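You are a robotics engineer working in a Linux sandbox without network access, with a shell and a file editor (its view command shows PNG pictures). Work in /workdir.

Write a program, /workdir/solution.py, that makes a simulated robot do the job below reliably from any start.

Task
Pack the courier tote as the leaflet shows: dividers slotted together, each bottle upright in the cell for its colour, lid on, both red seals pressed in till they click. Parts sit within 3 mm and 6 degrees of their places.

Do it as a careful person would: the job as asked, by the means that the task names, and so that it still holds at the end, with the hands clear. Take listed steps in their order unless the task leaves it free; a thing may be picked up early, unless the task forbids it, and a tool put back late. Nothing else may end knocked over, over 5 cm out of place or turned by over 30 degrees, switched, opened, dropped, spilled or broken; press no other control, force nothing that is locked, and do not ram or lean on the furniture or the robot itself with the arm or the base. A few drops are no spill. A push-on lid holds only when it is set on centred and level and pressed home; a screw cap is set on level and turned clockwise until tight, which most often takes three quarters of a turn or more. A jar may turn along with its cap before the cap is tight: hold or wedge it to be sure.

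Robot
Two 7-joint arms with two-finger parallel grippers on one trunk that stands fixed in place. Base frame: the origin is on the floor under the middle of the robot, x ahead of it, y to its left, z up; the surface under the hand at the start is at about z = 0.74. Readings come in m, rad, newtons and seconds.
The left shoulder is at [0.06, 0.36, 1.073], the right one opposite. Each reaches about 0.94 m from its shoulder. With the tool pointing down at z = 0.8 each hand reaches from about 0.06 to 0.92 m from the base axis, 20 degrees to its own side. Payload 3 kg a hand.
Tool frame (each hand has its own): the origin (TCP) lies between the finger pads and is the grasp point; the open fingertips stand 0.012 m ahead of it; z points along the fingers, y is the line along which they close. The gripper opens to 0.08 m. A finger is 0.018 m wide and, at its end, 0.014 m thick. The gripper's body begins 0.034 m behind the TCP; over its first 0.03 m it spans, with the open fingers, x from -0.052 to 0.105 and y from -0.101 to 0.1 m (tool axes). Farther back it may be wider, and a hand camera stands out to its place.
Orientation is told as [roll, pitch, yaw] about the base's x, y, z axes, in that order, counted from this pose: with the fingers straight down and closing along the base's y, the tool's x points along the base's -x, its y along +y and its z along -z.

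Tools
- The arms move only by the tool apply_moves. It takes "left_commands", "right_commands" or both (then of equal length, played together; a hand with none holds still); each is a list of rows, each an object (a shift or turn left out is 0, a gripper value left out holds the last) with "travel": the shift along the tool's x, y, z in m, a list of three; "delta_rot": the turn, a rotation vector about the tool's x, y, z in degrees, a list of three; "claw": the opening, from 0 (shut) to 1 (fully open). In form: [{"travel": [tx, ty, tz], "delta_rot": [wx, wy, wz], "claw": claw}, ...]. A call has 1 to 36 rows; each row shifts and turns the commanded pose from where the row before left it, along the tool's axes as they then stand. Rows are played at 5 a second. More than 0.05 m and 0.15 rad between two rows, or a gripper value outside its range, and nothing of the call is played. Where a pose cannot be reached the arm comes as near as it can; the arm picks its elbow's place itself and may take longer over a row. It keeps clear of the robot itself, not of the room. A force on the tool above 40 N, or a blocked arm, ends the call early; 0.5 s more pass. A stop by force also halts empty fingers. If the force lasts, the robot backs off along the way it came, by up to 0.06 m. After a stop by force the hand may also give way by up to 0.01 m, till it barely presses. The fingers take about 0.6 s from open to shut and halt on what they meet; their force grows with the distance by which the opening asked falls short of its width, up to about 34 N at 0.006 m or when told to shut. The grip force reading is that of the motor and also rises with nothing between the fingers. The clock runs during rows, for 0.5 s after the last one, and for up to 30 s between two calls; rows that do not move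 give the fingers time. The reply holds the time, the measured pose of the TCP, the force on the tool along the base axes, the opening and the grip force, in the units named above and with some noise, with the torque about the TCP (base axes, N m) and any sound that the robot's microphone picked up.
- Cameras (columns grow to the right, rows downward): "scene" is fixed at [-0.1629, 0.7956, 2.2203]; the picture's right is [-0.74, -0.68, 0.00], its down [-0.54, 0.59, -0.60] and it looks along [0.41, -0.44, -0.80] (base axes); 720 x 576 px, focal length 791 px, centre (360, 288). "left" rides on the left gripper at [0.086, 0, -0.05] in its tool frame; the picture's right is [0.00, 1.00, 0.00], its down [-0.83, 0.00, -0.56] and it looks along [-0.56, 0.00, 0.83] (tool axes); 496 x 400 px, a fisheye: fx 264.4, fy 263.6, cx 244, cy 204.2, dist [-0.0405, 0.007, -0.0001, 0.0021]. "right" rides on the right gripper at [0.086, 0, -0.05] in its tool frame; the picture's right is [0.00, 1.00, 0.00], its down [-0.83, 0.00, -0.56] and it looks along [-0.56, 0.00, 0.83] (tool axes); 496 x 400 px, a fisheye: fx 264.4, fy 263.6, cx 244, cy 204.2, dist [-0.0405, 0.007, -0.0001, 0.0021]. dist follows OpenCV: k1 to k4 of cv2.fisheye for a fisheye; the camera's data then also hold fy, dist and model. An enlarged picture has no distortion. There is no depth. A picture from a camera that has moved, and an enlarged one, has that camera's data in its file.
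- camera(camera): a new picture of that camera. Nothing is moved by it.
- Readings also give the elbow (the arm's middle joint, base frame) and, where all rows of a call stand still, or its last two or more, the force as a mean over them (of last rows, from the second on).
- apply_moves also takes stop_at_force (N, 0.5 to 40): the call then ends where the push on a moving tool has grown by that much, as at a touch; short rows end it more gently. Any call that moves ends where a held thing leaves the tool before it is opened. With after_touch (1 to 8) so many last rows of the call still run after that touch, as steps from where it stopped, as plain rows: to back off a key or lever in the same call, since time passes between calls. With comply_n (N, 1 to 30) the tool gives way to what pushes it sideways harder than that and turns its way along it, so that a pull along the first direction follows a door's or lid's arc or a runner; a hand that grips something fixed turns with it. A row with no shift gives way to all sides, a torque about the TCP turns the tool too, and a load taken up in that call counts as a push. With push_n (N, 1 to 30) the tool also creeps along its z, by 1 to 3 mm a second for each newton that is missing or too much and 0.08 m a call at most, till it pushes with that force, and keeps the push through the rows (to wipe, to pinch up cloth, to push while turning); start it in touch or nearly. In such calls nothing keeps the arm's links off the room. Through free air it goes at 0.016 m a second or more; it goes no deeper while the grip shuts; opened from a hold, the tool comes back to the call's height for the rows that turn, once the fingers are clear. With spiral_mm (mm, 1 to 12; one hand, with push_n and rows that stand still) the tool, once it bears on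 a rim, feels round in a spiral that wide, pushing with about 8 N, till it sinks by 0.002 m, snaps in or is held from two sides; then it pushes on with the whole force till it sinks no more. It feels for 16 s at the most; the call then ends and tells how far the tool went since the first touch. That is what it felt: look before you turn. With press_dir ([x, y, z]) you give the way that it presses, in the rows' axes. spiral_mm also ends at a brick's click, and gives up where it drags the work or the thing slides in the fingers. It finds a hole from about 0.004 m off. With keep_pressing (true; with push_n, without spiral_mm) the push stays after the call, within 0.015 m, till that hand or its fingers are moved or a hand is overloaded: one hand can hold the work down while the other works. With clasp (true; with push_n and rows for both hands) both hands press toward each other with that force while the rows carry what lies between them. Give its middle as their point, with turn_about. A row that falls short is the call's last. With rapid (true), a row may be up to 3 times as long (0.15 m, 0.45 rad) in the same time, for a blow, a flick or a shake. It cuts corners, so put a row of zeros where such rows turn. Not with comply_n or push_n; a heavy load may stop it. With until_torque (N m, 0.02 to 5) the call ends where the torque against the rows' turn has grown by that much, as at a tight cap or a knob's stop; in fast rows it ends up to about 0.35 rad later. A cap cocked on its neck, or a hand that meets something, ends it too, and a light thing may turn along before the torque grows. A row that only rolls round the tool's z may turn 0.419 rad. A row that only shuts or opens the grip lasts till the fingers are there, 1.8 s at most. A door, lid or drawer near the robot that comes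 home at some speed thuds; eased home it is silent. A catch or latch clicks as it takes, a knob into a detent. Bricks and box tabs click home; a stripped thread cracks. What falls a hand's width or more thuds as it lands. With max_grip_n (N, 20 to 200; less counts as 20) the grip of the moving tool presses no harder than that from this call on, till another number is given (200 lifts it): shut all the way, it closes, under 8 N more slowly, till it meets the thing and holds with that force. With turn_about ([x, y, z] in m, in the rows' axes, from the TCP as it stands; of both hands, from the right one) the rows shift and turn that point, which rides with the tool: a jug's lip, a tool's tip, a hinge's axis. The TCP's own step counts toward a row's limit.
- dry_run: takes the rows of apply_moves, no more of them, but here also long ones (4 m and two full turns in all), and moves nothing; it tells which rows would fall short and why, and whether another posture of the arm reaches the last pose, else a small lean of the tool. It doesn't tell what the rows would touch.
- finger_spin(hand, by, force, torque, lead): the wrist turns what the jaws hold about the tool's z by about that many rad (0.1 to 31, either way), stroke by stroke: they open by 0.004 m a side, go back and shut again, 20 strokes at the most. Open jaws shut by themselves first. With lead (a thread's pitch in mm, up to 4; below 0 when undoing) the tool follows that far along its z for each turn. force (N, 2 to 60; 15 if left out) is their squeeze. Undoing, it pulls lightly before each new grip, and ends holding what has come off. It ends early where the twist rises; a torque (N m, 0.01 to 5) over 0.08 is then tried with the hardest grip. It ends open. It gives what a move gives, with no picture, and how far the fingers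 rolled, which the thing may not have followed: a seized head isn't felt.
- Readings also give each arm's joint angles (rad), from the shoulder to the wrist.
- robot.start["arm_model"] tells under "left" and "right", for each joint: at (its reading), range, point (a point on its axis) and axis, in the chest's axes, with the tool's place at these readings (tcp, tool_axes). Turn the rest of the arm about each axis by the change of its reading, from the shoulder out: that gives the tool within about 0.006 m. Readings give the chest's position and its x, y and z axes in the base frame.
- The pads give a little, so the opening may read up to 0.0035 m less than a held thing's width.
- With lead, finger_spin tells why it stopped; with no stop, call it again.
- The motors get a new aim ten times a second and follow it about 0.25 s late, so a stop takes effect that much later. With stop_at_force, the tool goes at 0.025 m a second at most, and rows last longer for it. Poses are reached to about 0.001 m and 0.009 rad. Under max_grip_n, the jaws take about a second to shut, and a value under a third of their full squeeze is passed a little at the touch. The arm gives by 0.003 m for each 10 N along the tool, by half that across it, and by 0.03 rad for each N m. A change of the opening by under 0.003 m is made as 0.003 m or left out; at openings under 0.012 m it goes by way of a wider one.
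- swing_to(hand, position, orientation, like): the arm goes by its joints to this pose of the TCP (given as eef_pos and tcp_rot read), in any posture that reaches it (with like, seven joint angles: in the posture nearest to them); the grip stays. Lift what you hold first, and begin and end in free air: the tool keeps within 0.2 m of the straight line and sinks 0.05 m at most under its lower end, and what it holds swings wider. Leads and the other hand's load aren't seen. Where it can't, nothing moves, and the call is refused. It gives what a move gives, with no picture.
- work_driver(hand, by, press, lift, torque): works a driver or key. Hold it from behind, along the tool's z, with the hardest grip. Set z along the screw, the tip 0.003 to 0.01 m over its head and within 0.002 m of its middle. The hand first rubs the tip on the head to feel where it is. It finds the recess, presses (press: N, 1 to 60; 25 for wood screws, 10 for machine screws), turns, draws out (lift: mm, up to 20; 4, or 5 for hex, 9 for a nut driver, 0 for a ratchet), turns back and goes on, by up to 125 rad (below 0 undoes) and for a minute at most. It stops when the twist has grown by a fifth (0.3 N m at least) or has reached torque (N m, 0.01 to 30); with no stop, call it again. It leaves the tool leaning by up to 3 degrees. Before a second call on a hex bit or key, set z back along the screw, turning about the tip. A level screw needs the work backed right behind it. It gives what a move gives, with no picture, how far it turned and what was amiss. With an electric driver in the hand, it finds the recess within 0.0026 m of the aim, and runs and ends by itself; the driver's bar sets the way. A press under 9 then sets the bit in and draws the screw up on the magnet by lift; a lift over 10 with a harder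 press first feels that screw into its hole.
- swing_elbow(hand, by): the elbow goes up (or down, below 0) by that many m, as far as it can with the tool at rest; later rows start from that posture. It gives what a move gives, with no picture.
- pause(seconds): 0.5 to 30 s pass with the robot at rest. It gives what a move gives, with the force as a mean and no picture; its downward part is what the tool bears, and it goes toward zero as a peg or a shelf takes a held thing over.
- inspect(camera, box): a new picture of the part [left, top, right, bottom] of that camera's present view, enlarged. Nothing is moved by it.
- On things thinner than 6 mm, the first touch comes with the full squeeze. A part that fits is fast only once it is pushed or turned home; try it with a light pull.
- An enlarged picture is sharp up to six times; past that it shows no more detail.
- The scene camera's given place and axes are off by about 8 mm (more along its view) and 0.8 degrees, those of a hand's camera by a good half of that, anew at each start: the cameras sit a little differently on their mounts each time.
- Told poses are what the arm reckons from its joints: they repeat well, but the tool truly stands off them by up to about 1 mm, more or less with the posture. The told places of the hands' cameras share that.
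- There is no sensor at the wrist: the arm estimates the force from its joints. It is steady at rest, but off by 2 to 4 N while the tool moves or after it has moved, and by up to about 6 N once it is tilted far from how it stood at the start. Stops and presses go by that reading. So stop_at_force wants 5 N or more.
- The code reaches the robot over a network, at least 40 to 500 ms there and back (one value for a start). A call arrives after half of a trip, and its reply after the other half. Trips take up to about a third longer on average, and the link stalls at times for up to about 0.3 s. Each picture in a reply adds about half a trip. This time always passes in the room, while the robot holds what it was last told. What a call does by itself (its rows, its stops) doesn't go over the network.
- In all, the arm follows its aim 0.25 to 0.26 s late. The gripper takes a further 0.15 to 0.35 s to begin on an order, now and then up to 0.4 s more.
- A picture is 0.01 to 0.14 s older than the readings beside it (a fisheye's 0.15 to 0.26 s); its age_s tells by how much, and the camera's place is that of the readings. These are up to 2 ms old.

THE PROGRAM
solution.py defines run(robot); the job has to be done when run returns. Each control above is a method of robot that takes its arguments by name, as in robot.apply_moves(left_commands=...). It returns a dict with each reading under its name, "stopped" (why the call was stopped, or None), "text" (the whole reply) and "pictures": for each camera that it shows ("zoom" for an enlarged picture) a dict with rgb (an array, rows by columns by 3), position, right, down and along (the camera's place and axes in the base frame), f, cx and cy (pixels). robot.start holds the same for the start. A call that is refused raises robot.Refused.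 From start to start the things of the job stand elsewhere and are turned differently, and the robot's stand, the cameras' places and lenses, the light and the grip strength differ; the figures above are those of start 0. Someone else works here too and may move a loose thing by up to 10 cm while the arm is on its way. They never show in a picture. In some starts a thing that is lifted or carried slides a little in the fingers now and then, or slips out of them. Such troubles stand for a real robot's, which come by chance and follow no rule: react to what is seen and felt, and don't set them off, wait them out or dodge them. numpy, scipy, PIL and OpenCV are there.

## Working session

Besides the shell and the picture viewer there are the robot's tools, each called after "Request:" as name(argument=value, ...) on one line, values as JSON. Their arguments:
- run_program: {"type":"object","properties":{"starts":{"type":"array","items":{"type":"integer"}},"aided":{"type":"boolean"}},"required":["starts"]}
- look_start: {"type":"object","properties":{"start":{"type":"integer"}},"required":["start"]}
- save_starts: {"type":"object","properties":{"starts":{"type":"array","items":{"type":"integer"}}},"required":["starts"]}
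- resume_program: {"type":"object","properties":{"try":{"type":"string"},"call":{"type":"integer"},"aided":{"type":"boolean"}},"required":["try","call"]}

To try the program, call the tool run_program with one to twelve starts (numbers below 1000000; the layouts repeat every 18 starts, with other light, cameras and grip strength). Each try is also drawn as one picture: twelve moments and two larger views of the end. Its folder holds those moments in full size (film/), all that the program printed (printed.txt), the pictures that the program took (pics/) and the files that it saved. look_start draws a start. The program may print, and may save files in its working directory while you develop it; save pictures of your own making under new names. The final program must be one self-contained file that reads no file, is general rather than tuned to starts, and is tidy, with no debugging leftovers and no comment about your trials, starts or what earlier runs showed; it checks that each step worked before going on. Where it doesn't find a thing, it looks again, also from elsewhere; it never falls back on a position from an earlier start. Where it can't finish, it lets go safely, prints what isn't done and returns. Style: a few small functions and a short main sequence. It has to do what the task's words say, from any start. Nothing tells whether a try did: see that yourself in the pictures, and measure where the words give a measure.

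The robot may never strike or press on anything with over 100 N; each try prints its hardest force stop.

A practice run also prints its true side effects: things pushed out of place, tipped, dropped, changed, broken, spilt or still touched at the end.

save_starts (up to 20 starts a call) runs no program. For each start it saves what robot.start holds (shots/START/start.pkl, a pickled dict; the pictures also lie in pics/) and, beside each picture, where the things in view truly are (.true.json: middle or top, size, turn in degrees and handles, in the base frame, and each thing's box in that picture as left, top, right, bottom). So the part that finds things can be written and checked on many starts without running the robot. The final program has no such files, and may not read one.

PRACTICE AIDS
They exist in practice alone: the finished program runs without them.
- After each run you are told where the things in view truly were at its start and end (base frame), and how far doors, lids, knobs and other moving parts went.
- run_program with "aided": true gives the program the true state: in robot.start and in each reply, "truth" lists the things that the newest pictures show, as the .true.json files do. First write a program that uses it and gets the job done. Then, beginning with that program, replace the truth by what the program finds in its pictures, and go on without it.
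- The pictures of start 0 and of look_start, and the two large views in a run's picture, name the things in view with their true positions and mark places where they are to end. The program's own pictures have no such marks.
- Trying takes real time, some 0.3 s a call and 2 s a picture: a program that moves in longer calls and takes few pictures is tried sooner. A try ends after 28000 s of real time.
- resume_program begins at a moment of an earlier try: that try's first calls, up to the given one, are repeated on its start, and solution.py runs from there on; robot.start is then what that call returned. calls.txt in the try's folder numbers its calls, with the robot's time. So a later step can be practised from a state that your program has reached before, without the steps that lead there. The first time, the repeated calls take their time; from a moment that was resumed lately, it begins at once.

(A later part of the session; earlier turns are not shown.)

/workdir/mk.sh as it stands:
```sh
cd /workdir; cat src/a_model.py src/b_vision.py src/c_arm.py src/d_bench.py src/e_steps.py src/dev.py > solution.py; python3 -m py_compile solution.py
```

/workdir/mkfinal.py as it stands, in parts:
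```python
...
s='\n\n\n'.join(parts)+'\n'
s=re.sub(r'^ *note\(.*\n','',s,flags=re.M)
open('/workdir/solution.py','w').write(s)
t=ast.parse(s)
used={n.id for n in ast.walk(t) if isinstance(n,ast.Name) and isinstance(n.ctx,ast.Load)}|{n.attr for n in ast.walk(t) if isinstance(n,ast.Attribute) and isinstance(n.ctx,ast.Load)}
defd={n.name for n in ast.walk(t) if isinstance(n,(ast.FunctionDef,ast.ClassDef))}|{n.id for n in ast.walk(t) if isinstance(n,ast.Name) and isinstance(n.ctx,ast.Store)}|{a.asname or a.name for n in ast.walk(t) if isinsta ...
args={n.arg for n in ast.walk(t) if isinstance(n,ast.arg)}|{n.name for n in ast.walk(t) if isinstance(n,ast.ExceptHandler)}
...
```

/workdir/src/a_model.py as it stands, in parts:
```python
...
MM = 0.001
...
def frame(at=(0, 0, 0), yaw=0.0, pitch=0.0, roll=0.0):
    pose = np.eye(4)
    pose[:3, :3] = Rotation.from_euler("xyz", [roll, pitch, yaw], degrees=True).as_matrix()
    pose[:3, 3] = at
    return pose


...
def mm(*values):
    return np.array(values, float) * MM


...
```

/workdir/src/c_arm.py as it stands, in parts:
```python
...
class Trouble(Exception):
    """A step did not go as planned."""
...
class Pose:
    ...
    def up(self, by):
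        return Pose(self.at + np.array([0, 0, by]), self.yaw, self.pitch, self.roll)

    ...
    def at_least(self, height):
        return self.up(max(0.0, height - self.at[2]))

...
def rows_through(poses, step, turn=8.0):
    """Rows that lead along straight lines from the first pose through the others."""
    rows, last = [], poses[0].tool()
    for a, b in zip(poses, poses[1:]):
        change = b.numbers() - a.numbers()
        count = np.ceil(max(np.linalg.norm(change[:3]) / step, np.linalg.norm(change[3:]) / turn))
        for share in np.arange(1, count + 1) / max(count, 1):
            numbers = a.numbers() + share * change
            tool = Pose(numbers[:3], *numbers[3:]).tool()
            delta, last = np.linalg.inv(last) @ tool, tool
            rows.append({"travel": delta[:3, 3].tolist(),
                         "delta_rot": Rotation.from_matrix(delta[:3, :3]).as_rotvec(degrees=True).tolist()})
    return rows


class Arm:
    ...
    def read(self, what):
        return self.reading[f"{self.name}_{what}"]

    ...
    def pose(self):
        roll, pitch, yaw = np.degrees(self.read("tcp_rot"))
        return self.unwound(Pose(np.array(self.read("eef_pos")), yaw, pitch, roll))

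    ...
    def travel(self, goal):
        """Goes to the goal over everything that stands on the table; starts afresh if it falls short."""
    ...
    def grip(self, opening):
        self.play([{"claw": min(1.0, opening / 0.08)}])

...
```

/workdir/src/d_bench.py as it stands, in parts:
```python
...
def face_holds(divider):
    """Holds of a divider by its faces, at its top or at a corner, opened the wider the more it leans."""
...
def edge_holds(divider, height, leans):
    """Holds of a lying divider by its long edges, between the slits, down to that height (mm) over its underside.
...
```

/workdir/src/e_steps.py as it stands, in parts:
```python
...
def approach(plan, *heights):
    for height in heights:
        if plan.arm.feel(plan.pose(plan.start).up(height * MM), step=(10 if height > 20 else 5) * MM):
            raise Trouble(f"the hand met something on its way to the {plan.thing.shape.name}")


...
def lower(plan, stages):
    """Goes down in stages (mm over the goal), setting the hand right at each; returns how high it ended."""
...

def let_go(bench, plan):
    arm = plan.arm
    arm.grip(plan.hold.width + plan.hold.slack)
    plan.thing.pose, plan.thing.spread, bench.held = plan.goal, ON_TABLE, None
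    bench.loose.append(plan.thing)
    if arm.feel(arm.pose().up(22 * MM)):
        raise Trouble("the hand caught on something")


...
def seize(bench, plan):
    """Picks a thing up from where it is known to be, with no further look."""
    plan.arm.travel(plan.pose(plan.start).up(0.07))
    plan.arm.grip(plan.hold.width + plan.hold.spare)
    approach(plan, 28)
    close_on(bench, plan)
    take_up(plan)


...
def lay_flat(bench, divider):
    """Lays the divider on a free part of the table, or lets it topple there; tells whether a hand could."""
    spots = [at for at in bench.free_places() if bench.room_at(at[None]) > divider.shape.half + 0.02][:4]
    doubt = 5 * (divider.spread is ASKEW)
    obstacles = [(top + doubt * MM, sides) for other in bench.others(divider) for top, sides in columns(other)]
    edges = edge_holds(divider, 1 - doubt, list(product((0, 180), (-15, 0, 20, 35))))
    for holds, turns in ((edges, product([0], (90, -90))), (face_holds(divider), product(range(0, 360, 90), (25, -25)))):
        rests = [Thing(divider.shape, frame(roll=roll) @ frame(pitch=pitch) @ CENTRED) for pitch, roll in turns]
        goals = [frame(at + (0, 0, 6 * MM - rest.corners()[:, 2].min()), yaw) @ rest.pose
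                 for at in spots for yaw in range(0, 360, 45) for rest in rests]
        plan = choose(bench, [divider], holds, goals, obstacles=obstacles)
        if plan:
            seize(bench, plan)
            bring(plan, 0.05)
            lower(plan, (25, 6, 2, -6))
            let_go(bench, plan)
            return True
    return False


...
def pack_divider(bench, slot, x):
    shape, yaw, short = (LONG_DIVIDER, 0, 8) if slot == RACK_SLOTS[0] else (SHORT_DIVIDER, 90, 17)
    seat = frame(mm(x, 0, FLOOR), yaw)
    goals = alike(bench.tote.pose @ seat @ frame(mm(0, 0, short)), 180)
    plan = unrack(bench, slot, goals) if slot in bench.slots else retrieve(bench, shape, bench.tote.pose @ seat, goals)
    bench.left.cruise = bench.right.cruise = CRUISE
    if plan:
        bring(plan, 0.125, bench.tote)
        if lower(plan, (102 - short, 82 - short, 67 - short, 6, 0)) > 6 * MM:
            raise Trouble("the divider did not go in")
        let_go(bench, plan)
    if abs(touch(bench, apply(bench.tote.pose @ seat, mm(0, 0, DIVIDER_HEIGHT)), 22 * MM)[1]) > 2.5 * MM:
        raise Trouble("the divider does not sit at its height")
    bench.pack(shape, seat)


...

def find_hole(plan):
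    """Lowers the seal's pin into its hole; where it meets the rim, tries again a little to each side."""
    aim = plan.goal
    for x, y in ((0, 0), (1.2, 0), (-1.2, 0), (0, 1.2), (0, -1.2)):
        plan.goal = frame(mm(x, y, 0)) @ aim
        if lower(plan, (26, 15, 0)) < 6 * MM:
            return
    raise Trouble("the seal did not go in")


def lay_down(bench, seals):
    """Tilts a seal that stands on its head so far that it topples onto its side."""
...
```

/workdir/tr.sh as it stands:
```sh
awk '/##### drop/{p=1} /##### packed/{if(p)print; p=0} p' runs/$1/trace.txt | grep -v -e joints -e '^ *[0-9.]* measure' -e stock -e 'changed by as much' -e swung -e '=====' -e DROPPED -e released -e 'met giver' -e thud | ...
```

```bash
cd /workdir; cp -r src /tmp/src_036; python3 - <<'E'
import re
p='src/c_arm.py'; s=open(p).read()
old="""        count = np.ceil(max(np.linalg.norm(change[:3]) / step, np.linalg.norm(change[3:]) / turn))
"""
new="""        angle = np.hypot(change[4], abs(change[3]) + abs(change[5]))
        count = np.ceil(max(np.linalg.norm(change[:3]) / step, angle / turn))
"""
assert old in s; open(p,'w').write(s.replace(old,new))

p='src/e_steps.py'; s=open(p).read()
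def rep(old,new):
    global s
    assert s.count(old)==1,(old,s.count(old)); s=s.replace(old,new)
rep("""    plan.arm.travel(plan.pose(plan.start).up(0.07))
    plan.arm.grip(plan.hold.width + plan.hold.spare)
    approach(plan, 28)
""","""    plan.arm.travel(plan.pose(plan.start).at_least(plan.arm.cruise))
    plan.arm.grip(plan.hold.width + plan.hold.spare)
    approach(plan, 28)
""")
rep('''def find_hole(plan):
    """Lowers the seal's pin into its hole; where it meets the rim, tries again a little to each side."""
    aim = plan.goal
    for x, y in ((0, 0), (1.2, 0), (-1.2, 0), (0, 1.2), (0, -1.2)):
        plan.goal = frame(mm(x, y, 0)) @ aim
        if lower(plan, (26, 15, 0)) < 6 * MM:
            return
    raise Trouble("the seal did not go in")


''','')
rep("""    find_hole(plan)
""","""    insert(plan, (26, 15, 0), ((1.2, 0), (-1.2, 0), (0, 1.2), (0, -1.2)))
""")
rep('''def let_go(bench, plan):
''','''def insert(plan, stages, shifts):
    """Lowers the part into its place; where it meets an edge, tries again with each of the shifts (mm)."""
    aim = plan.goal
    for x, y in ((0, 0), *shifts):
        plan.goal = aim @ frame(mm(x, y, 0))
        if lower(plan, stages) < 6 * MM:
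            return
    raise Trouble(f"the {plan.thing.shape.name} did not go in")


def let_go(bench, plan):
''')
rep("""        if lower(plan, (102 - short, 82 - short, 67 - short, 6, 0)) > 6 * MM:
            raise Trouble("the divider did not go in")
""","""        insert(plan, (102 - short, 82 - short, 67 - short, 6, 0), ((2, 0), (-2, 0), (4, 0), (-4, 0)))
""")
rep("""    edges = edge_holds(divider, 1 - doubt, list(product((0, 180), (-15, 0, 20, 35))))
    for holds, turns in ((edges, product([0], (90, -90))), (face_holds(divider), product(range(0, 360, 90), (25, -25)))):
""","""    by_edges = edge_holds(divider, 1 - doubt, list(product((0, 180), (-15, 0, 20, 35)))), product([0], (90, -90))
    by_faces = face_holds(divider), product(range(0, 360, 90), (25, -25))
    for holds, turns in (by_edges, by_faces):
""")
open(p,'w').write(s)
E
sh mk.sh; python3 mkfinal.py; sh tr.sh 036_start11 200 | grep -n -B14 -A6 -i "force" | head -70
```

```text
unused ['_', '__init__', 'run']
undefined []
long fit 32
1800 lines; long: []
4- 206.6 plan left orange bottle score 3.80 [629.8, 2, 828.9] y-135.0 p-10.0 r0.0 -> [842.6, 300, 828.9] y-0.0 p-10.0 r0.0
5- 229.5 gripped #50 [630.9, 3.1, 829.4] y-135.1 p-10.0 r0.0 w 20.8 expect [629.4, 1.6, 803.5] top 827.0 TRUE orange bottle [629, 2, 783] yaw 92.0 tilt 0 z [0.74, 0.827]
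6- 239.3 brought #51 [842.8, 299.2, 879.4] y-0.1 p-10.3 r0.1 w 20.8 expect [845.1, 299.3, 853.5] top 877.1 TRUE orange bottle [845, 300, 833] yaw -133.0 tilt 0 z [0.79, 0.877]
7- 244.8 lowered off [0.1, -0.1, 0] [0, -0.34, 0.11] F [0.3, -0.8, 2]
8- 271.0 sight #55 [521, 101, 755] 0.06 score 0.218 [521, 101, 755.2] yaw -56.3 tilt 115.0 z [739.7, 770.8] TRUE long [520, 103, 755] yaw -57.0 tilt 116 z [0.74, 0.769]
9- 271.0 plan left long score 1.82 [466.2, 207.7, 773.2] y-146.3 p0.0 r0.0 -> [466.2, 207.7, 773.2] y-146.3 p0.0 r0.0
10- 297.0 shoved [-4.47536327e-05  3.67057379e-04 -9.00000000e-04] [-0.6, 1, -1]
11- 322.4 sight #59 [593, -7, 755] 0.06 score 0.116 [547.4, 55.6, 741.5] yaw -55.6 tilt 90.2 z [738.7, 744.4] TRUE long [521, 95, 741] yaw -56.0 tilt 90 z [0.74, 0.743]
12- 357.4 sight #63 [547, 56, 742] 0.06 score 0.212 [522.2, 92.7, 742.3] yaw -55.7 tilt 89.3 z [739.4, 745.2] TRUE long [521, 95, 741] yaw -56.0 tilt 90 z [0.74, 0.743]
13- 391.4 sight #67 [522, 93, 742] 0.06 score 0.225 [519.9, 96.2, 742] yaw 124.4 tilt 89.6 z [739, 745] TRUE long [521, 95, 741] yaw -56.0 tilt 90 z [0.74, 0.743]
14- 420.4 pulled [-0.05908847 -0.01041889  0.        ] [-0.059769   -0.01043013  0.0004    ] 0.0027 [2.5, -1.8, 1]
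15- 421.6 NOTE no hand can take the long as it lies
16- 487.5 sight #86 [520, 96, 741] 0.06 score 0.238 [519.9, 96.2, 742] yaw -55.4 tilt 90.3 z [738.6, 745.5] TRUE long [521, 95, 741] yaw -56.0 tilt 90 z [0.74, 0.743]
17- 487.5 plan left long score 3.05 [533.7, 76.2, 754.9] y-55.4 p-15.0 r0.0 -> [556, 419.8, 760.9] y-90.0 p-15.0 r0.0
18: 507.6   call 262 apply_moves stopped: stopped in row 3 (left hand): the force on the tool passed its limit at 40 N (the readings are from after the  []
19- 507.6 NOTE the hand met something on its way to the long
20- 573.2 sight #104 [520, 96, 741] 0.06 score 0.225 [519.8, 96.1, 741.5] yaw -55.8 tilt 88.8 z [738.8, 744.3] TRUE long [521, 95, 741] yaw -56.0 tilt 90 z [0.74, 0.743]
21- 573.2 plan left long score 2.04 [533.5, 76, 754.9] y-55.8 p-15.0 r0.0 -> [556, 419.8, 760.9] y-90.0 p-15.0 r0.0
22- 596.3 gripped #105 [533.4, 76.2, 755] y-55.5 p-15.0 r0.1 w 58.5 expect [519.8, 96, 741.5] top 743.1 TRUE long [521, 95, 742] yaw -56.0 tilt 90 z [0.74, 0.743]
23- 605.0 brought #106 [555.8, 419.5, 810] y-90.1 p-15.1 r0.0 w 58.5 expect [555.8, 443.5, 796.5] top 798.1 TRUE long [555, 442, 796] yaw -90.0 tilt 90 z [0.795, 0.798]
24- 612.1 lowered off [0.3, 0.1, -6.1] [0.39, -0, 0] F [-0.6, 0.6, 2]
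```

```bash
cd /workdir; ls runs | tail -12; d=$(ls -d runs/*036*start11* | head -1); grep -n -E "^ *(258|259|260|261|262|263)[ .:]" $d/calls.txt | cut -c1-500; grep -n -B8 -A3 "call 262" $d/trace.txt | cut -c1-700
```

```text
034_start7
034_start9
035_start13
035_start2
036_start0
036_start11
036_start13
036_start2
036_start4
036_start5
036_start7
036_start9
258:258 501.1 s apply_moves
259:259 502.3 s apply_moves
260:260 504.8 s apply_moves
261:261 506.4 s apply_moves
262:262 507.6 s apply_moves
263:263 508.8 s pause
85- 457.4 ===== call 244 pack_divider (66, 0)
86- 468.0 joints left [0.5, -0.1, 0.2, 2.3, 0.0, 0.9, 1.1]
87- 474.2 joints left [0.5, 0.5, 0.1, 1.6, -0.1, 1.5, -0.1]
88- 480.5 joints left [0.2, -0.0, 0.0, 2.2, 0.2, 1.0, -1.8]
89- 486.4 joints left [0.3, 0.2, 0.1, 2.0, -0.0, 1.0, -2.6]
90- 487.5 sight #86 [520.0, 96.0, 741.0] 0.06 score 0.238 [519.9, 96.2, 742.0] yaw -55.4 tilt 90.3 z [738.6, 745.5] TRUE long divider [521.0, 95.0, 741.0] yaw -56.0 tilt 90 z [0.74, 0.743]
91- 487.5 plan left long divider score 3.05 [533.7, 76.2, 754.9] y-55.4 p-15.0 r0.0 -> [556.0, 419.8, 760.9] y-90.0 p-15.0 r0.0
92- 501.1 joints left [0.4, 0.4, 0.2, 2.4, 0.3, 0.2, -0.7]
93: 507.6   call 262 apply_moves stopped: stopped in row 3 (left hand): the force on the tool passed its limit at 40 N (the readings are from after the  []
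94- 507.6 NOTE the hand met something on its way to the long divider
95- 517.9 joints right [-0.1, -0.2, 0.2, 2.3, -0.0, 1.2, -0.4]
96- 521.2 joints right [-0.0, 0.6, 0.2, 1.1, -0.2, 1.6, -0.4]
```

```bash
cd /workdir; python3 - <<'E'
p='src/e_steps.py'; s=open(p).read()
old="    plan.arm.travel(plan.pose(plan.start).at_least(plan.arm.cruise))\n"
assert s.count(old)==1
s=s.replace(old,"    plan.arm.travel(plan.pose(plan.start).up(0.07))\n")
open(p,'w').write(s)
E
python3 mkfinal.py; cp solution.py /tmp/final_037.py; rm -rf /tmp/src_037; cp -r src /tmp/src_037; cat src/b_vision.py
```

```text
unused ['_', '__init__', 'run']
undefined []
long fit 32
1800 lines; long: []
# ------------------------------------------------------------------ pictures

# log(R/G) and log(B/G) of each colour, counted from those of the table's wood
TINTS = [("wood", 0, 0), ("grey", -0.17, 0.3), ("grey", -0.33, 0.45), ("blue", -0.7, 1.0), ("blue", -0.22, 0.64),
         ("red", 0.85, 0.15), ("green", -0.9, -0.22), ("orange", 0.38, -0.58), ("purple", 0.23, 1.08),
         ("purple", 0.1, 0.76), ("pink", 0.3, 0.53)]
SHEEN = {"orange": "wood", "red": "pink"}       # what a colour may look like where it mirrors the light


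def hand_pieces(opening):
    """The hand as boxes in the tool frame: fingers first, then body, camera and wrist."""
    gap = opening / MM / 2
    fingers = [box(x, (side * (gap + a), side * (gap + b)), z) for side in (1, -1)
               for x, (a, b), z in [((-9, 9), (0, 14.5), (-8, 12)), ((-10, 10), (8, 20), (-14, -8)),
                                    ((-10.5, 10.5), (11, 26), (-36, -14))]]
    return fingers + [box((-23, 23), (-103, 103), (-70, -34)), box((-30, 30), (-105, 105), (-125, -70)),
                      box((-53, -23), (-50, 50), (-85, -44)), box((-45, 45), (-45, 90), (-200, -110)),
                      box((30, 112), (-15, 15), (-100, -47))]


class View:
    """A hand camera's picture, with its colours sorted and its lens model."""

    def __init__(self, picture, arm):
        self.lens, self.arm = picture, arm
        self.told = np.eye(4)
        axes = np.array([picture["right"], picture["down"], picture["along"]]).T
        self.told[:3, :3], self.told[:3, 3] = Rotation.from_matrix(axes).as_matrix(), picture["position"]
        self.tool = arm.tool()
        rgb = picture["rgb"].astype(np.float32)
        self.linear = (rgb / 255) ** 2.2
        soft = cv2.GaussianBlur(rgb, (0, 0), 0.8) + 4
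        tint = np.log(soft[..., [0, 2]] / soft[..., 1:2])
        self.level = soft.max(2)
        self.hidden = np.zeros(self.level.shape, np.uint8)
        self.hide(self.tool, hand_pieces(arm.opening())[:6])
        if arm.wood is None:
            red, blue = tint[..., 0], tint[..., 1]
            woodlike = (red > 0) & (red < 0.45) & (blue < -0.13) & (blue > -0.75) & (self.level > 40)
            arm.wood = np.median(tint[woodlike], axis=0)
        self.kind = np.uint8(np.argmin([((tint - arm.wood - np.float32(t[1:])) ** 2).sum(2) for t in TINTS], axis=0))

    def _tinted(self, colour):
        return np.array([tint[0] == colour for tint in TINTS])[self.kind]

    def hide(self, pose, pieces):
        """Marks what lies behind those pieces as not to be seen."""
        for piece in pieces:
            hull = cv2.convexHull(np.int32(np.clip(self.project(apply(pose, piece)), -9000, 9000)))
            cv2.fillConvexPoly(self.hidden, hull, 1)
        self.masks = {}

    def local(self, points, mount=None):
        camera = self.told @ nudge(self.arm.mount if mount is None else mount)
        return (points - camera[:3, 3]) @ camera[:3, :3]

    def project(self, points, mount=None):
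        local, lens = self.local(points, mount), self.lens
        if "dist" in lens:
            radius = np.hypot(local[..., 0], local[..., 1]) + 1e-9
            angle = np.arctan2(radius, local[..., 2])
            scale = angle * np.polyval([*lens["dist"][::-1], 1], np.minimum(angle, 1.4) ** 2) / radius
        else:
            scale = 1 / np.maximum(local[..., 2], 1e-3)
        focal = [lens["f"], lens.get("fy", lens["f"])]
        return local[..., :2] * scale[..., None] * focal + [lens["cx"] - 0.5, lens["cy"] - 0.5]

    def mask(self, colour):
        """1 where the picture has that colour, 0 where it has another, NaN where the hand hides it."""
        how, _, plain = colour.rpartition(" ")
        if how == "glossy":
            return np.maximum(self.mask(plain), self.mask(SHEEN.get(plain, plain)))
        if how == "lit":
            level = self.level * self.mask("glossy " + plain)
            brightest = cv2.dilate(np.nan_to_num(level), np.ones((int(self.lens["f"] / 20) | 1,) * 2))
            return np.clip((level / (brightest + 1) - 0.74) / 0.14, 0, 1)
        if colour not in self.masks:
            wood = self.level[self._tinted("wood")]
            level = self.level / (np.median(wood) if wood.size > 2000 else 120)
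            shade = {"light": level > 0.5, "dark": level < 1.0, "blue": level < 0.5}.get(colour, False)
            found = self._tinted(colour) | self._tinted("grey") & shade
            self.masks[colour] = np.where(self.hidden, np.nan, found).astype(np.float32)
        return self.masks[colour]

    def sample(self, image, points):
        u, v = np.moveaxis(np.float32(self.project(points)), -1, 0)
        return cv2.remap(image, u, v, cv2.INTER_LINEAR, borderValue=np.nan)


# ------------------------------------------------------------------ fitting outlines

def outline(view, thing):
    """Points along the thing's silhouette (its own frame), their pixels and outward normals."""
    flats = [view.local(apply(thing.pose, piece)) for piece in [*thing.shape.pieces, *thing.shape.screens]]
    flats = [np.float32(1000 * p[:, :2] / np.maximum(p[:, 2:], 5 * MM)) for p in flats]
    hulls = [cv2.convexHull(flat, returnPoints=False)[:, 0] for flat in flats]
    points, tangents = [], []
    for k, (piece, hull) in enumerate(zip(thing.shape.pieces, hulls)):
        others = [flats[j][hulls[j]] for j in range(len(hulls)) if j != k]
        loop = piece[np.r_[hull, hull[0]]]
        lengths = np.linalg.norm(np.diff(view.project(apply(thing.pose, loop)), axis=0), axis=1)
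        count, path = int(np.clip(lengths.sum() / 5, 32, 300)), np.r_[0, lengths.cumsum()]
        marks = np.interp((np.arange(count) + 0.5) / count * path[-1], path, range(len(loop)))
        edges = np.minimum(marks.astype(int), len(hull) - 1)
        sides = np.diff(loop, axis=0)[edges]
        along = loop[edges] + (marks - edges)[:, None] * sides
        for point, side, (x, y, z) in zip(along, sides, view.local(apply(thing.pose, along))):
            if z > 5 * MM and all(cv2.pointPolygonTest(other, (1000 * x / z, 1000 * y / z), True)
                                  < -2000 / view.lens["f"] for other in others):
                points.append(point)
                tangents.append(side)
    points, tangents = np.reshape(points, (-1, 3)), np.reshape(tangents, (-1, 3))
    pixels = view.project(apply(thing.pose, points))
    step = view.project(apply(thing.pose, points + 1e-3 * tangents)) - pixels
    step /= np.linalg.norm(step, axis=1, keepdims=True) + 1e-12
    return points, pixels, np.c_[step[:, 1], -step[:, 0]]


def profiles(image, pixels, normals, offsets, **how):
    at = pixels[:, None] + offsets[..., None] * normals[:, None]
    return map_coordinates(image, [at[..., 1], at[..., 0]], order=1, **how)


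def find_edges(view, mask, pixels, normals, reach):
    """How far along each normal the colour ends, to a fraction of a pixel, and where it does."""
    offsets = np.arange(-reach - 3, reach + 3.1, 0.5)
    inside = profiles(mask, pixels, normals, offsets[None], cval=np.nan)
    drop = np.nan_to_num(correlate1d(inside, np.r_[np.ones(4), 0, 0, 0, -np.ones(4)] / 4))[:, 6:-6]
    offsets = offsets[6:-6]
    best = (correlate1d(drop, [0.25, 0.5, 0.25]) - 0.25 * np.abs(offsets) / reach).argmax(1)
    shift, window = offsets[best], np.arange(-3, 3.1, 0.25)
    for _ in range(2):
        colour = np.stack([profiles(view.linear[..., c], pixels, normals, shift[:, None] + window,
                                    mode="nearest") for c in range(3)], axis=-1)
        outer = colour[:, -3:].mean(1, keepdims=True)
        contrast = colour[:, :3].mean(1, keepdims=True) - outer
        share = ((colour - outer) * contrast).sum(2) / ((contrast ** 2).sum(2) + 1e-12)
        shift = shift + np.clip(4.25 * (np.clip(share[:, 4:-4], -0.2, 1.2).mean(1) - 0.5), -1.5, 1.5)
    return shift, drop[np.arange(len(best)), best] > 0.65


def match_edges(view, thing, reach):
    """Pairs the outline with the picture's edges, up to reach (m) away; tells what share of it fits."""
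    points, pixels, normals = outline(view, thing)
    mask = view.mask(thing.shape.colour)
    scale = view.lens["f"] / max(np.linalg.norm(view.local(thing.middle)), 0.05)
    shift, found = find_edges(view, mask, pixels, normals, np.clip(round(reach * scale), 2, 60))
    close = found & (np.abs(shift) < max(1.3, 0.47 * reach * scale))
    shown = np.isfinite(profiles(mask, pixels, normals, np.array([[-3, 3]]), cval=np.nan)).all(1)
    targets = pixels + shift[:, None] * normals
    return ((view, points[found], targets[found], normals[found]),
            close.sum() / max(shown.sum(), 0.6 * len(points), 1))


SURE = 0.5                      # share of its outline from which a thing counts as seen
MOUNT_ERROR = np.array([5 * MM] * 3 + [0.008] * 3)


def fit(thing, views, reach=10 * MM, calibrate=False):
    """Moves the thing until its outline lies on the edges in the views.

    With calibrate, the place of the views' camera on its hand is found as well.
    """
    about = frame(thing.middle)
    start, arm = np.linalg.inv(about) @ thing.pose, views[0].arm
    spread = np.r_[thing.spread, MOUNT_ERROR * calibrate]
    if thing.shape.symmetry == 0:
        spread[5] = 0
    free = spread > 0
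    value = np.r_[np.zeros(6), arm.mount][free] / spread[free]

    def unpack(value):
        full = np.zeros(12)
        full[free] = value * spread[free]
        return about @ nudge(full[:6]) @ start, full[6:] if calibrate else None

    def misses(value, matches):
        pose, mount = unpack(value)
        return np.concatenate([((view.project(apply(pose, points), mount) - targets) * normals).sum(1)
                               for view, points, targets, normals in matches] + [0.5 * value])

    for share, softness in ((1, 4.0), (0.6, 2.0), (0.3, 1.0), (0.12, 0.5)):
        matches = [match_edges(view, thing, reach * share)[0] for view in views]
        value = least_squares(misses, value, args=(matches,), loss="cauchy", f_scale=softness,
                              max_nfev=30).x
        thing.pose, mount = unpack(value)
        if calibrate:
            arm.mount = mount
    thing.seen = np.mean(sorted(match_edges(view, thing, 1.5 * MM)[1] for view in views)[-2:])
    return thing


# ------------------------------------------------------------------ finding things

def template(shape, yaw):
    """Weights that reward the shape's colour inside its plan and punish it just outside."""
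    pose = frame(yaw=yaw) @ shape.rest
    plan = [apply(pose, shape.pieces[k])[:, :2] / shape.grid for k in shape.plan or range(len(shape.pieces))]
    half = int(np.abs(np.vstack(plan)).max()) + 6
    inside = np.zeros((2 * half + 1,) * 2, np.uint8)
    for points in plan:
        cv2.fillConvexPoly(inside, cv2.convexHull(np.int32((points + half) * 16)), 1, shift=4)
    ring = cv2.dilate(inside, np.ones((9, 9))) - cv2.dilate(inside, np.ones((3, 3)))
    return np.float32(inside / inside.sum() - ring / ring.sum())


def plan_of(view, shape, lift=0):
    """A grid over the table, and where on it the view shows the shape's colour at the shape's heights."""
    x, y = np.meshgrid(*[np.arange(low, high, shape.grid) for low, high in WORK_AREA])
    mask = view.mask(shape.colour)
    layers = [view.sample(mask, np.dstack([x, y, np.full(x.shape, TABLE + (lift + h) * MM)]))
              for h in shape.heights]
    return x, y, np.nan_to_num(np.min(layers, axis=0))


def spots(view, shape):
    """The places of all patches of the shape's colour."""
    x, y, plan = plan_of(view, shape)
    count, labels = cv2.connectedComponents(np.uint8(plan > 0.5))
    return [np.array([x[labels == k].mean(), y[labels == k].mean(), TABLE + shape.heights[0] * MM])
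            for k in range(1, count) if (labels == k).sum() > 8]


def guesses(view, shape, count, lift):
    """Rough poses at which the view shows the shape's plan in its colour, best first."""
    x, y, plan = plan_of(view, shape, lift)
    left, top, width, height = cv2.boundingRect(np.uint8(plan > 0.5))
    x, y, plan = (grid[max(top - 9, 0):top + height + 9, max(left - 9, 0):left + width + 9] for grid in (x, y, plan))
    yaws = np.arange(0, shape.symmetry or 1, 4 if shape.grid > 3 * MM else 15)
    scores = np.array([cv2.filter2D(plan, -1, template(shape, yaw), borderType=cv2.BORDER_CONSTANT)
                       for yaw in yaws])
    best, apart = scores.max(0), np.ptp(np.vstack(shape.pieces), axis=0)[:2].max() * 0.6
    for _ in range(count):
        cell = np.unravel_index(best.argmax(), best.shape)
        if best[cell] < 0.3:
            return
        at = (x[cell], y[cell], TABLE + lift * MM)
        yield Thing(shape, frame(at, yaws[scores[:, cell[0], cell[1]].argmax()]) @ shape.rest)
        best[np.hypot(x - at[0], y - at[1]) < max(apart, 0.02)] = 0


def distinct(things, apart):
    kept = []
    for thing in sorted(things, key=lambda t: -t.seen):
        if all(np.linalg.norm((thing.middle - other.middle)[:2]) > apart for other in kept):
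            kept.append(thing)
    return kept


def votes(views, colour, points):
    """For each point, the share of the views that show the colour there."""
    shown = np.array([view.sample(view.mask(colour), points[:, None])[:, 0] for view in views])
    return np.nansum(shown, axis=0) / np.maximum(np.isfinite(shown).sum(0), 2)


def coloured(thing, views):
    """Where an outline alone may mislead: whether the views also agree on the colours inside it."""
    shape = thing.shape
    cores, labels = ([apply(thing.pose, piece.mean(0)) for piece in pieces] for pieces in (shape.pieces, shape.screens))
    if shape in FALLEN.values() and votes(views, shape.colour, labels + mm(0, 0, 15))[0] > 0.2:
        return False
    vague = thing.spread is ASKEW or shape in CAPS.values()
    return not vague or votes(views, shape.colour, np.array(cores)).mean() > 0.45


def detect(views, shape, count=1, lift=0, spread=ON_TABLE):
    """The things of that shape, about lift mm over the table, whose outline the views confirm; best seen first."""
    found = [fit(replace(guess, spread=spread), [view]) for view in views
             for guess in guesses(view, shape, count + 1, lift)]
    found = [fit(thing, views, 4 * MM) for thing in distinct(found, 0.015)[:count + 3]]
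    return distinct([thing for thing in found if thing.seen > SURE and coloured(thing, views)], 0.03)[:count]


def tumbled(views, colour, space):
    """The bottle of that colour, if any, that reaches into the space (a cloud of points) at any slant."""
    blob = space[votes(views, colour, space) > 0.85]
    if len(blob) < 5:
        return []
    tries = [Thing(FALLEN[colour], frame(blob.mean(0), yaw, -tilt) @ frame(mm(0, 0, -58)), spread=ASKEW)
             for yaw in range(0, 360, 45) for tilt in (40, 80)]
    best = max((fit(fit(guess, views, 16 * MM), views, 5 * MM) for guess in tries),
               key=lambda thing: sum(match_edges(view, thing, 1.5 * MM)[1] for view in views))
    axis = best.pose[:3, 2]
    tilt = np.degrees(np.arccos(axis[2]))
    best.shape, best.pose = (BOTTLES if tilt < 40 else FALLEN)[colour], frame(best.at, heading(-axis), -tilt)
    return [best] if best.seen > 0.65 and best.top > space[:, 2].min() else []


# ------------------------------------------------------------------ finding a fallen divider

WAYS = 12                       # directions into which edges are sorted


def nearness(view, things):
    """For each pixel of an enlarged view, the inverse depth at which it meets the table or one of those things."""
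    camera, lens = view.told @ nudge(view.arm.mount), view.lens
    v, u = np.indices(view.level.shape) + 0.5
    rays = np.dstack([(u - lens["cx"]) / lens["f"], (v - lens["cy"]) / lens["f"], np.ones(u.shape)])
    near = rays @ camera[2, :3] / (TABLE - camera[2, 3])
    for thing in things:
        local = np.linalg.inv(thing.pose) @ camera
        for piece in thing.shape.solid or thing.shape.pieces:
            ends = [(corner - local[:3, 3]) / (rays @ local[:3, :3].T) for corner in (piece.min(0), piece.max(0))]
            enter, leave = np.minimum(*ends).max(2), np.maximum(*ends).min(2)
            near = np.maximum(near, (enter < leave) / enter)
    return np.float32(near)


def faint_edges(view):
    """For each direction, how clearly (0 to 1) a straight edge runs through each pixel."""
    u, v = np.meshgrid(*[np.arange(-14, 15.0)] * 2)
    steps = []
    for angle in np.arange(WAYS) * np.pi / WAYS:
        along, across = u * np.cos(angle) + v * np.sin(angle), v * np.cos(angle) - u * np.sin(angle)
        step = cv2.filter2D(np.float32(view.lens["rgb"]), -1, across * np.exp(-along ** 2 / 72 - across ** 2 / 3))
        steps.append(cv2.morphologyEx(np.linalg.norm(step, axis=2), cv2.MORPH_TOPHAT, np.ones((7, 7))))
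    steps = np.array(steps)
    edges = np.clip(steps / np.median(steps) / 3.5 - 1, 0, 1)
    edges *= steps > 0.75 * cv2.dilate(steps.max(0), np.ones((3, 3)))
    return np.maximum(edges, 0.7 * np.maximum(np.roll(edges, 1, 0), np.roll(edges, -1, 0)))


class Evidence:
    """What an enlarged view says for or against a divider, which has the table's colour."""

    def __init__(self, view, known):
        self.view, self.near, self.layers = view, nearness(view, known), {}
        wood = cv2.dilate(np.nan_to_num(view.mask("wood")), np.ones((5, 5)))
        unlike = self.near > nearness(view, [thing for thing in known if thing.shape.colour == "wood"])
        explained = cv2.dilate(np.abs(cv2.Laplacian(1 / self.near, -1)), np.ones((5, 5))) > 3 * MM
        self.face = wood * (1 + 0.4 * cv2.erode(np.float32(unlike), np.ones((9, 9)))) - 1
        self.edges = np.float16(np.minimum(faint_edges(view) * wood, 1 - 0.75 * np.float32(explained)) - 0.2)
        self.near[view.hidden > 0] = self.near[[0, -1]] = self.near[:, [0, -1]] = 1 / MM

    def blurred(self, blur):
        """The maps of the edges and, last, of the face, made to allow for a miss by that much (m)."""
        if blur not in self.layers:
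            size = blur * self.view.lens["f"] * np.median(self.near)
            layers = [cv2.dilate(np.float32(edges), np.ones((int(size) | 1,) * 2)) for edges in self.edges]
            self.layers = {blur: np.float16([cv2.GaussianBlur(layer, (0, 0), size / 2)
                                             for layer in layers + [self.face]])}
        return self.layers[blur]

    def weigh(self, poses, lines, blur):
        """For each pose, the evidence along the lines, and how many of them are in sight."""
        normal, sight = poses[:, :3, 1], self.view.told[:3, 3] - poses[:, :3, 3]
        facing = (normal * sight).sum(1, keepdims=True) / np.linalg.norm(sight, axis=1, keepdims=True)
        face = poses[:, :3, 3] + 1.5 * MM * np.sign(facing) * normal
        ends = np.einsum("nij,lej->enli", poses[:, :3, :3], lines, optimize=True) + face[:, None]
        first, last = np.concatenate([self.view.project(ends) + 0.5, 1 / self.view.local(ends)[..., 2:]], axis=3)
        layer = np.int32(np.round(np.angle((last - first) @ [1, 1j, 0]) * WAYS / np.pi)) % WAYS
        layer[:, -2:] = WAYS
        u, v, near = np.moveaxis(first + np.multiply.outer(np.linspace(0.1, 0.9, 5), last - first), 3, 0)
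        pixel = np.int32(v).clip(0, self.near.shape[0] - 1), np.int32(u).clip(0, self.near.shape[1] - 1)
        weight = np.minimum(0.25 + 3 * np.abs(facing), 1) * (1 / near < 1 / self.near[pixel] + 3 * MM + blur)
        return (weight * self.blurred(blur)[(layer, *pixel)]).mean(0).sum(1), weight.mean(0)[:, :-2].sum(1)


def rate(poses, shape, clues, blur):
    """How well a divider, with its middle at each of those poses, fits the views."""
    (left, _, _), (right, _, top) = shape.pieces[0].min(0), shape.pieces[0].max(0)
    corners = np.array([(left, 0, 0), (right, 0, 0), (right, 0, top), (left, 0, top)])
    inside = [[(left, 0, share * top), (0.8 * right, 0, share * top)] for share in (0.2, 0.8)]
    lines = np.array([corners[[k, k - 1]] for k in range(4)] + shape.slits + inside) - corners.mean(0)
    total, shown = np.sum([clue.weigh(poses, lines, blur) for clue in clues], axis=0)
    return total / (shown + 5 * len(clues)) - (poses[:, 2, 3] < TABLE + np.abs(poses[:, 2, :3] * lines[0, 0]).sum(1))


def scatter(shape, around, reach, random, count=10000):
    """Poses by chance for the middle of a divider that has come to rest within reach of a point."""
    angles = random.uniform(-180, 180, (count, 3))
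    angles[:, 1] = random.normal(0, 20, count) * (random.random(count) < 0.6) + 90 * (random.random(count) < 0.1)
    angles[::4, 0] = 90 * random.integers(0, 4, count // 4)
    poses = nudge(np.c_[around + random.uniform(-reach, reach, (count, 3)),
                        Rotation.from_euler("xyz", angles, degrees=True).as_rotvec()])
    lifts = random.choice(mm(1, 1, 1, 6, 12, 20, 20, 40, 55, 65, 72, 80, RIM), count)
    poses[:, 2, 3] = TABLE + lifts + np.abs(poses[:, 2, :3]) @ np.ptp(shape.pieces[0], axis=0) / 2
    return poses


def likeliest(shape, clues, around, reach):
    """The divider that fits the views best: many guesses, of which ever fewer are bettered ever more finely."""
    def best(poses, count, blur):
        scores = rate(poses, shape, clues, blur)
        order = np.argsort(-scores)[:count]
        return poses[order], scores[order]

    random, batches = np.random.default_rng(round(np.abs(around).sum() / MM)), int(4000 * reach ** 2)
    poses = np.vstack([best(scatter(shape, around, reach, random), 7000 // batches, 9 * MM)[0] for _ in range(batches)])
    for blur, keep, rounds in ((9 * MM, 6000, 30), (5 * MM, 2000, 30), (2.5 * MM, 400, 200), (1.2 * MM, 60, 400)):
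        poses, scores = best(poses, keep, blur)
        for k in range(rounds):
            steps = random.normal(size=(keep, 6)) * random.uniform(0.1, 1, (keep, 1)) * [1, 1, 1, 35, 20, 20]
            tries = poses @ nudge(blur * steps) @ frame(roll=180 * (k % 5 == 4))
            rated = rate(tries, shape, clues, blur)
            poses[rated > scores], scores = tries[rated > scores], np.maximum(rated, scores)
    return Thing(shape, poses[scores.argmax()] @ CENTRED, scores.max(), ASKEW)
```

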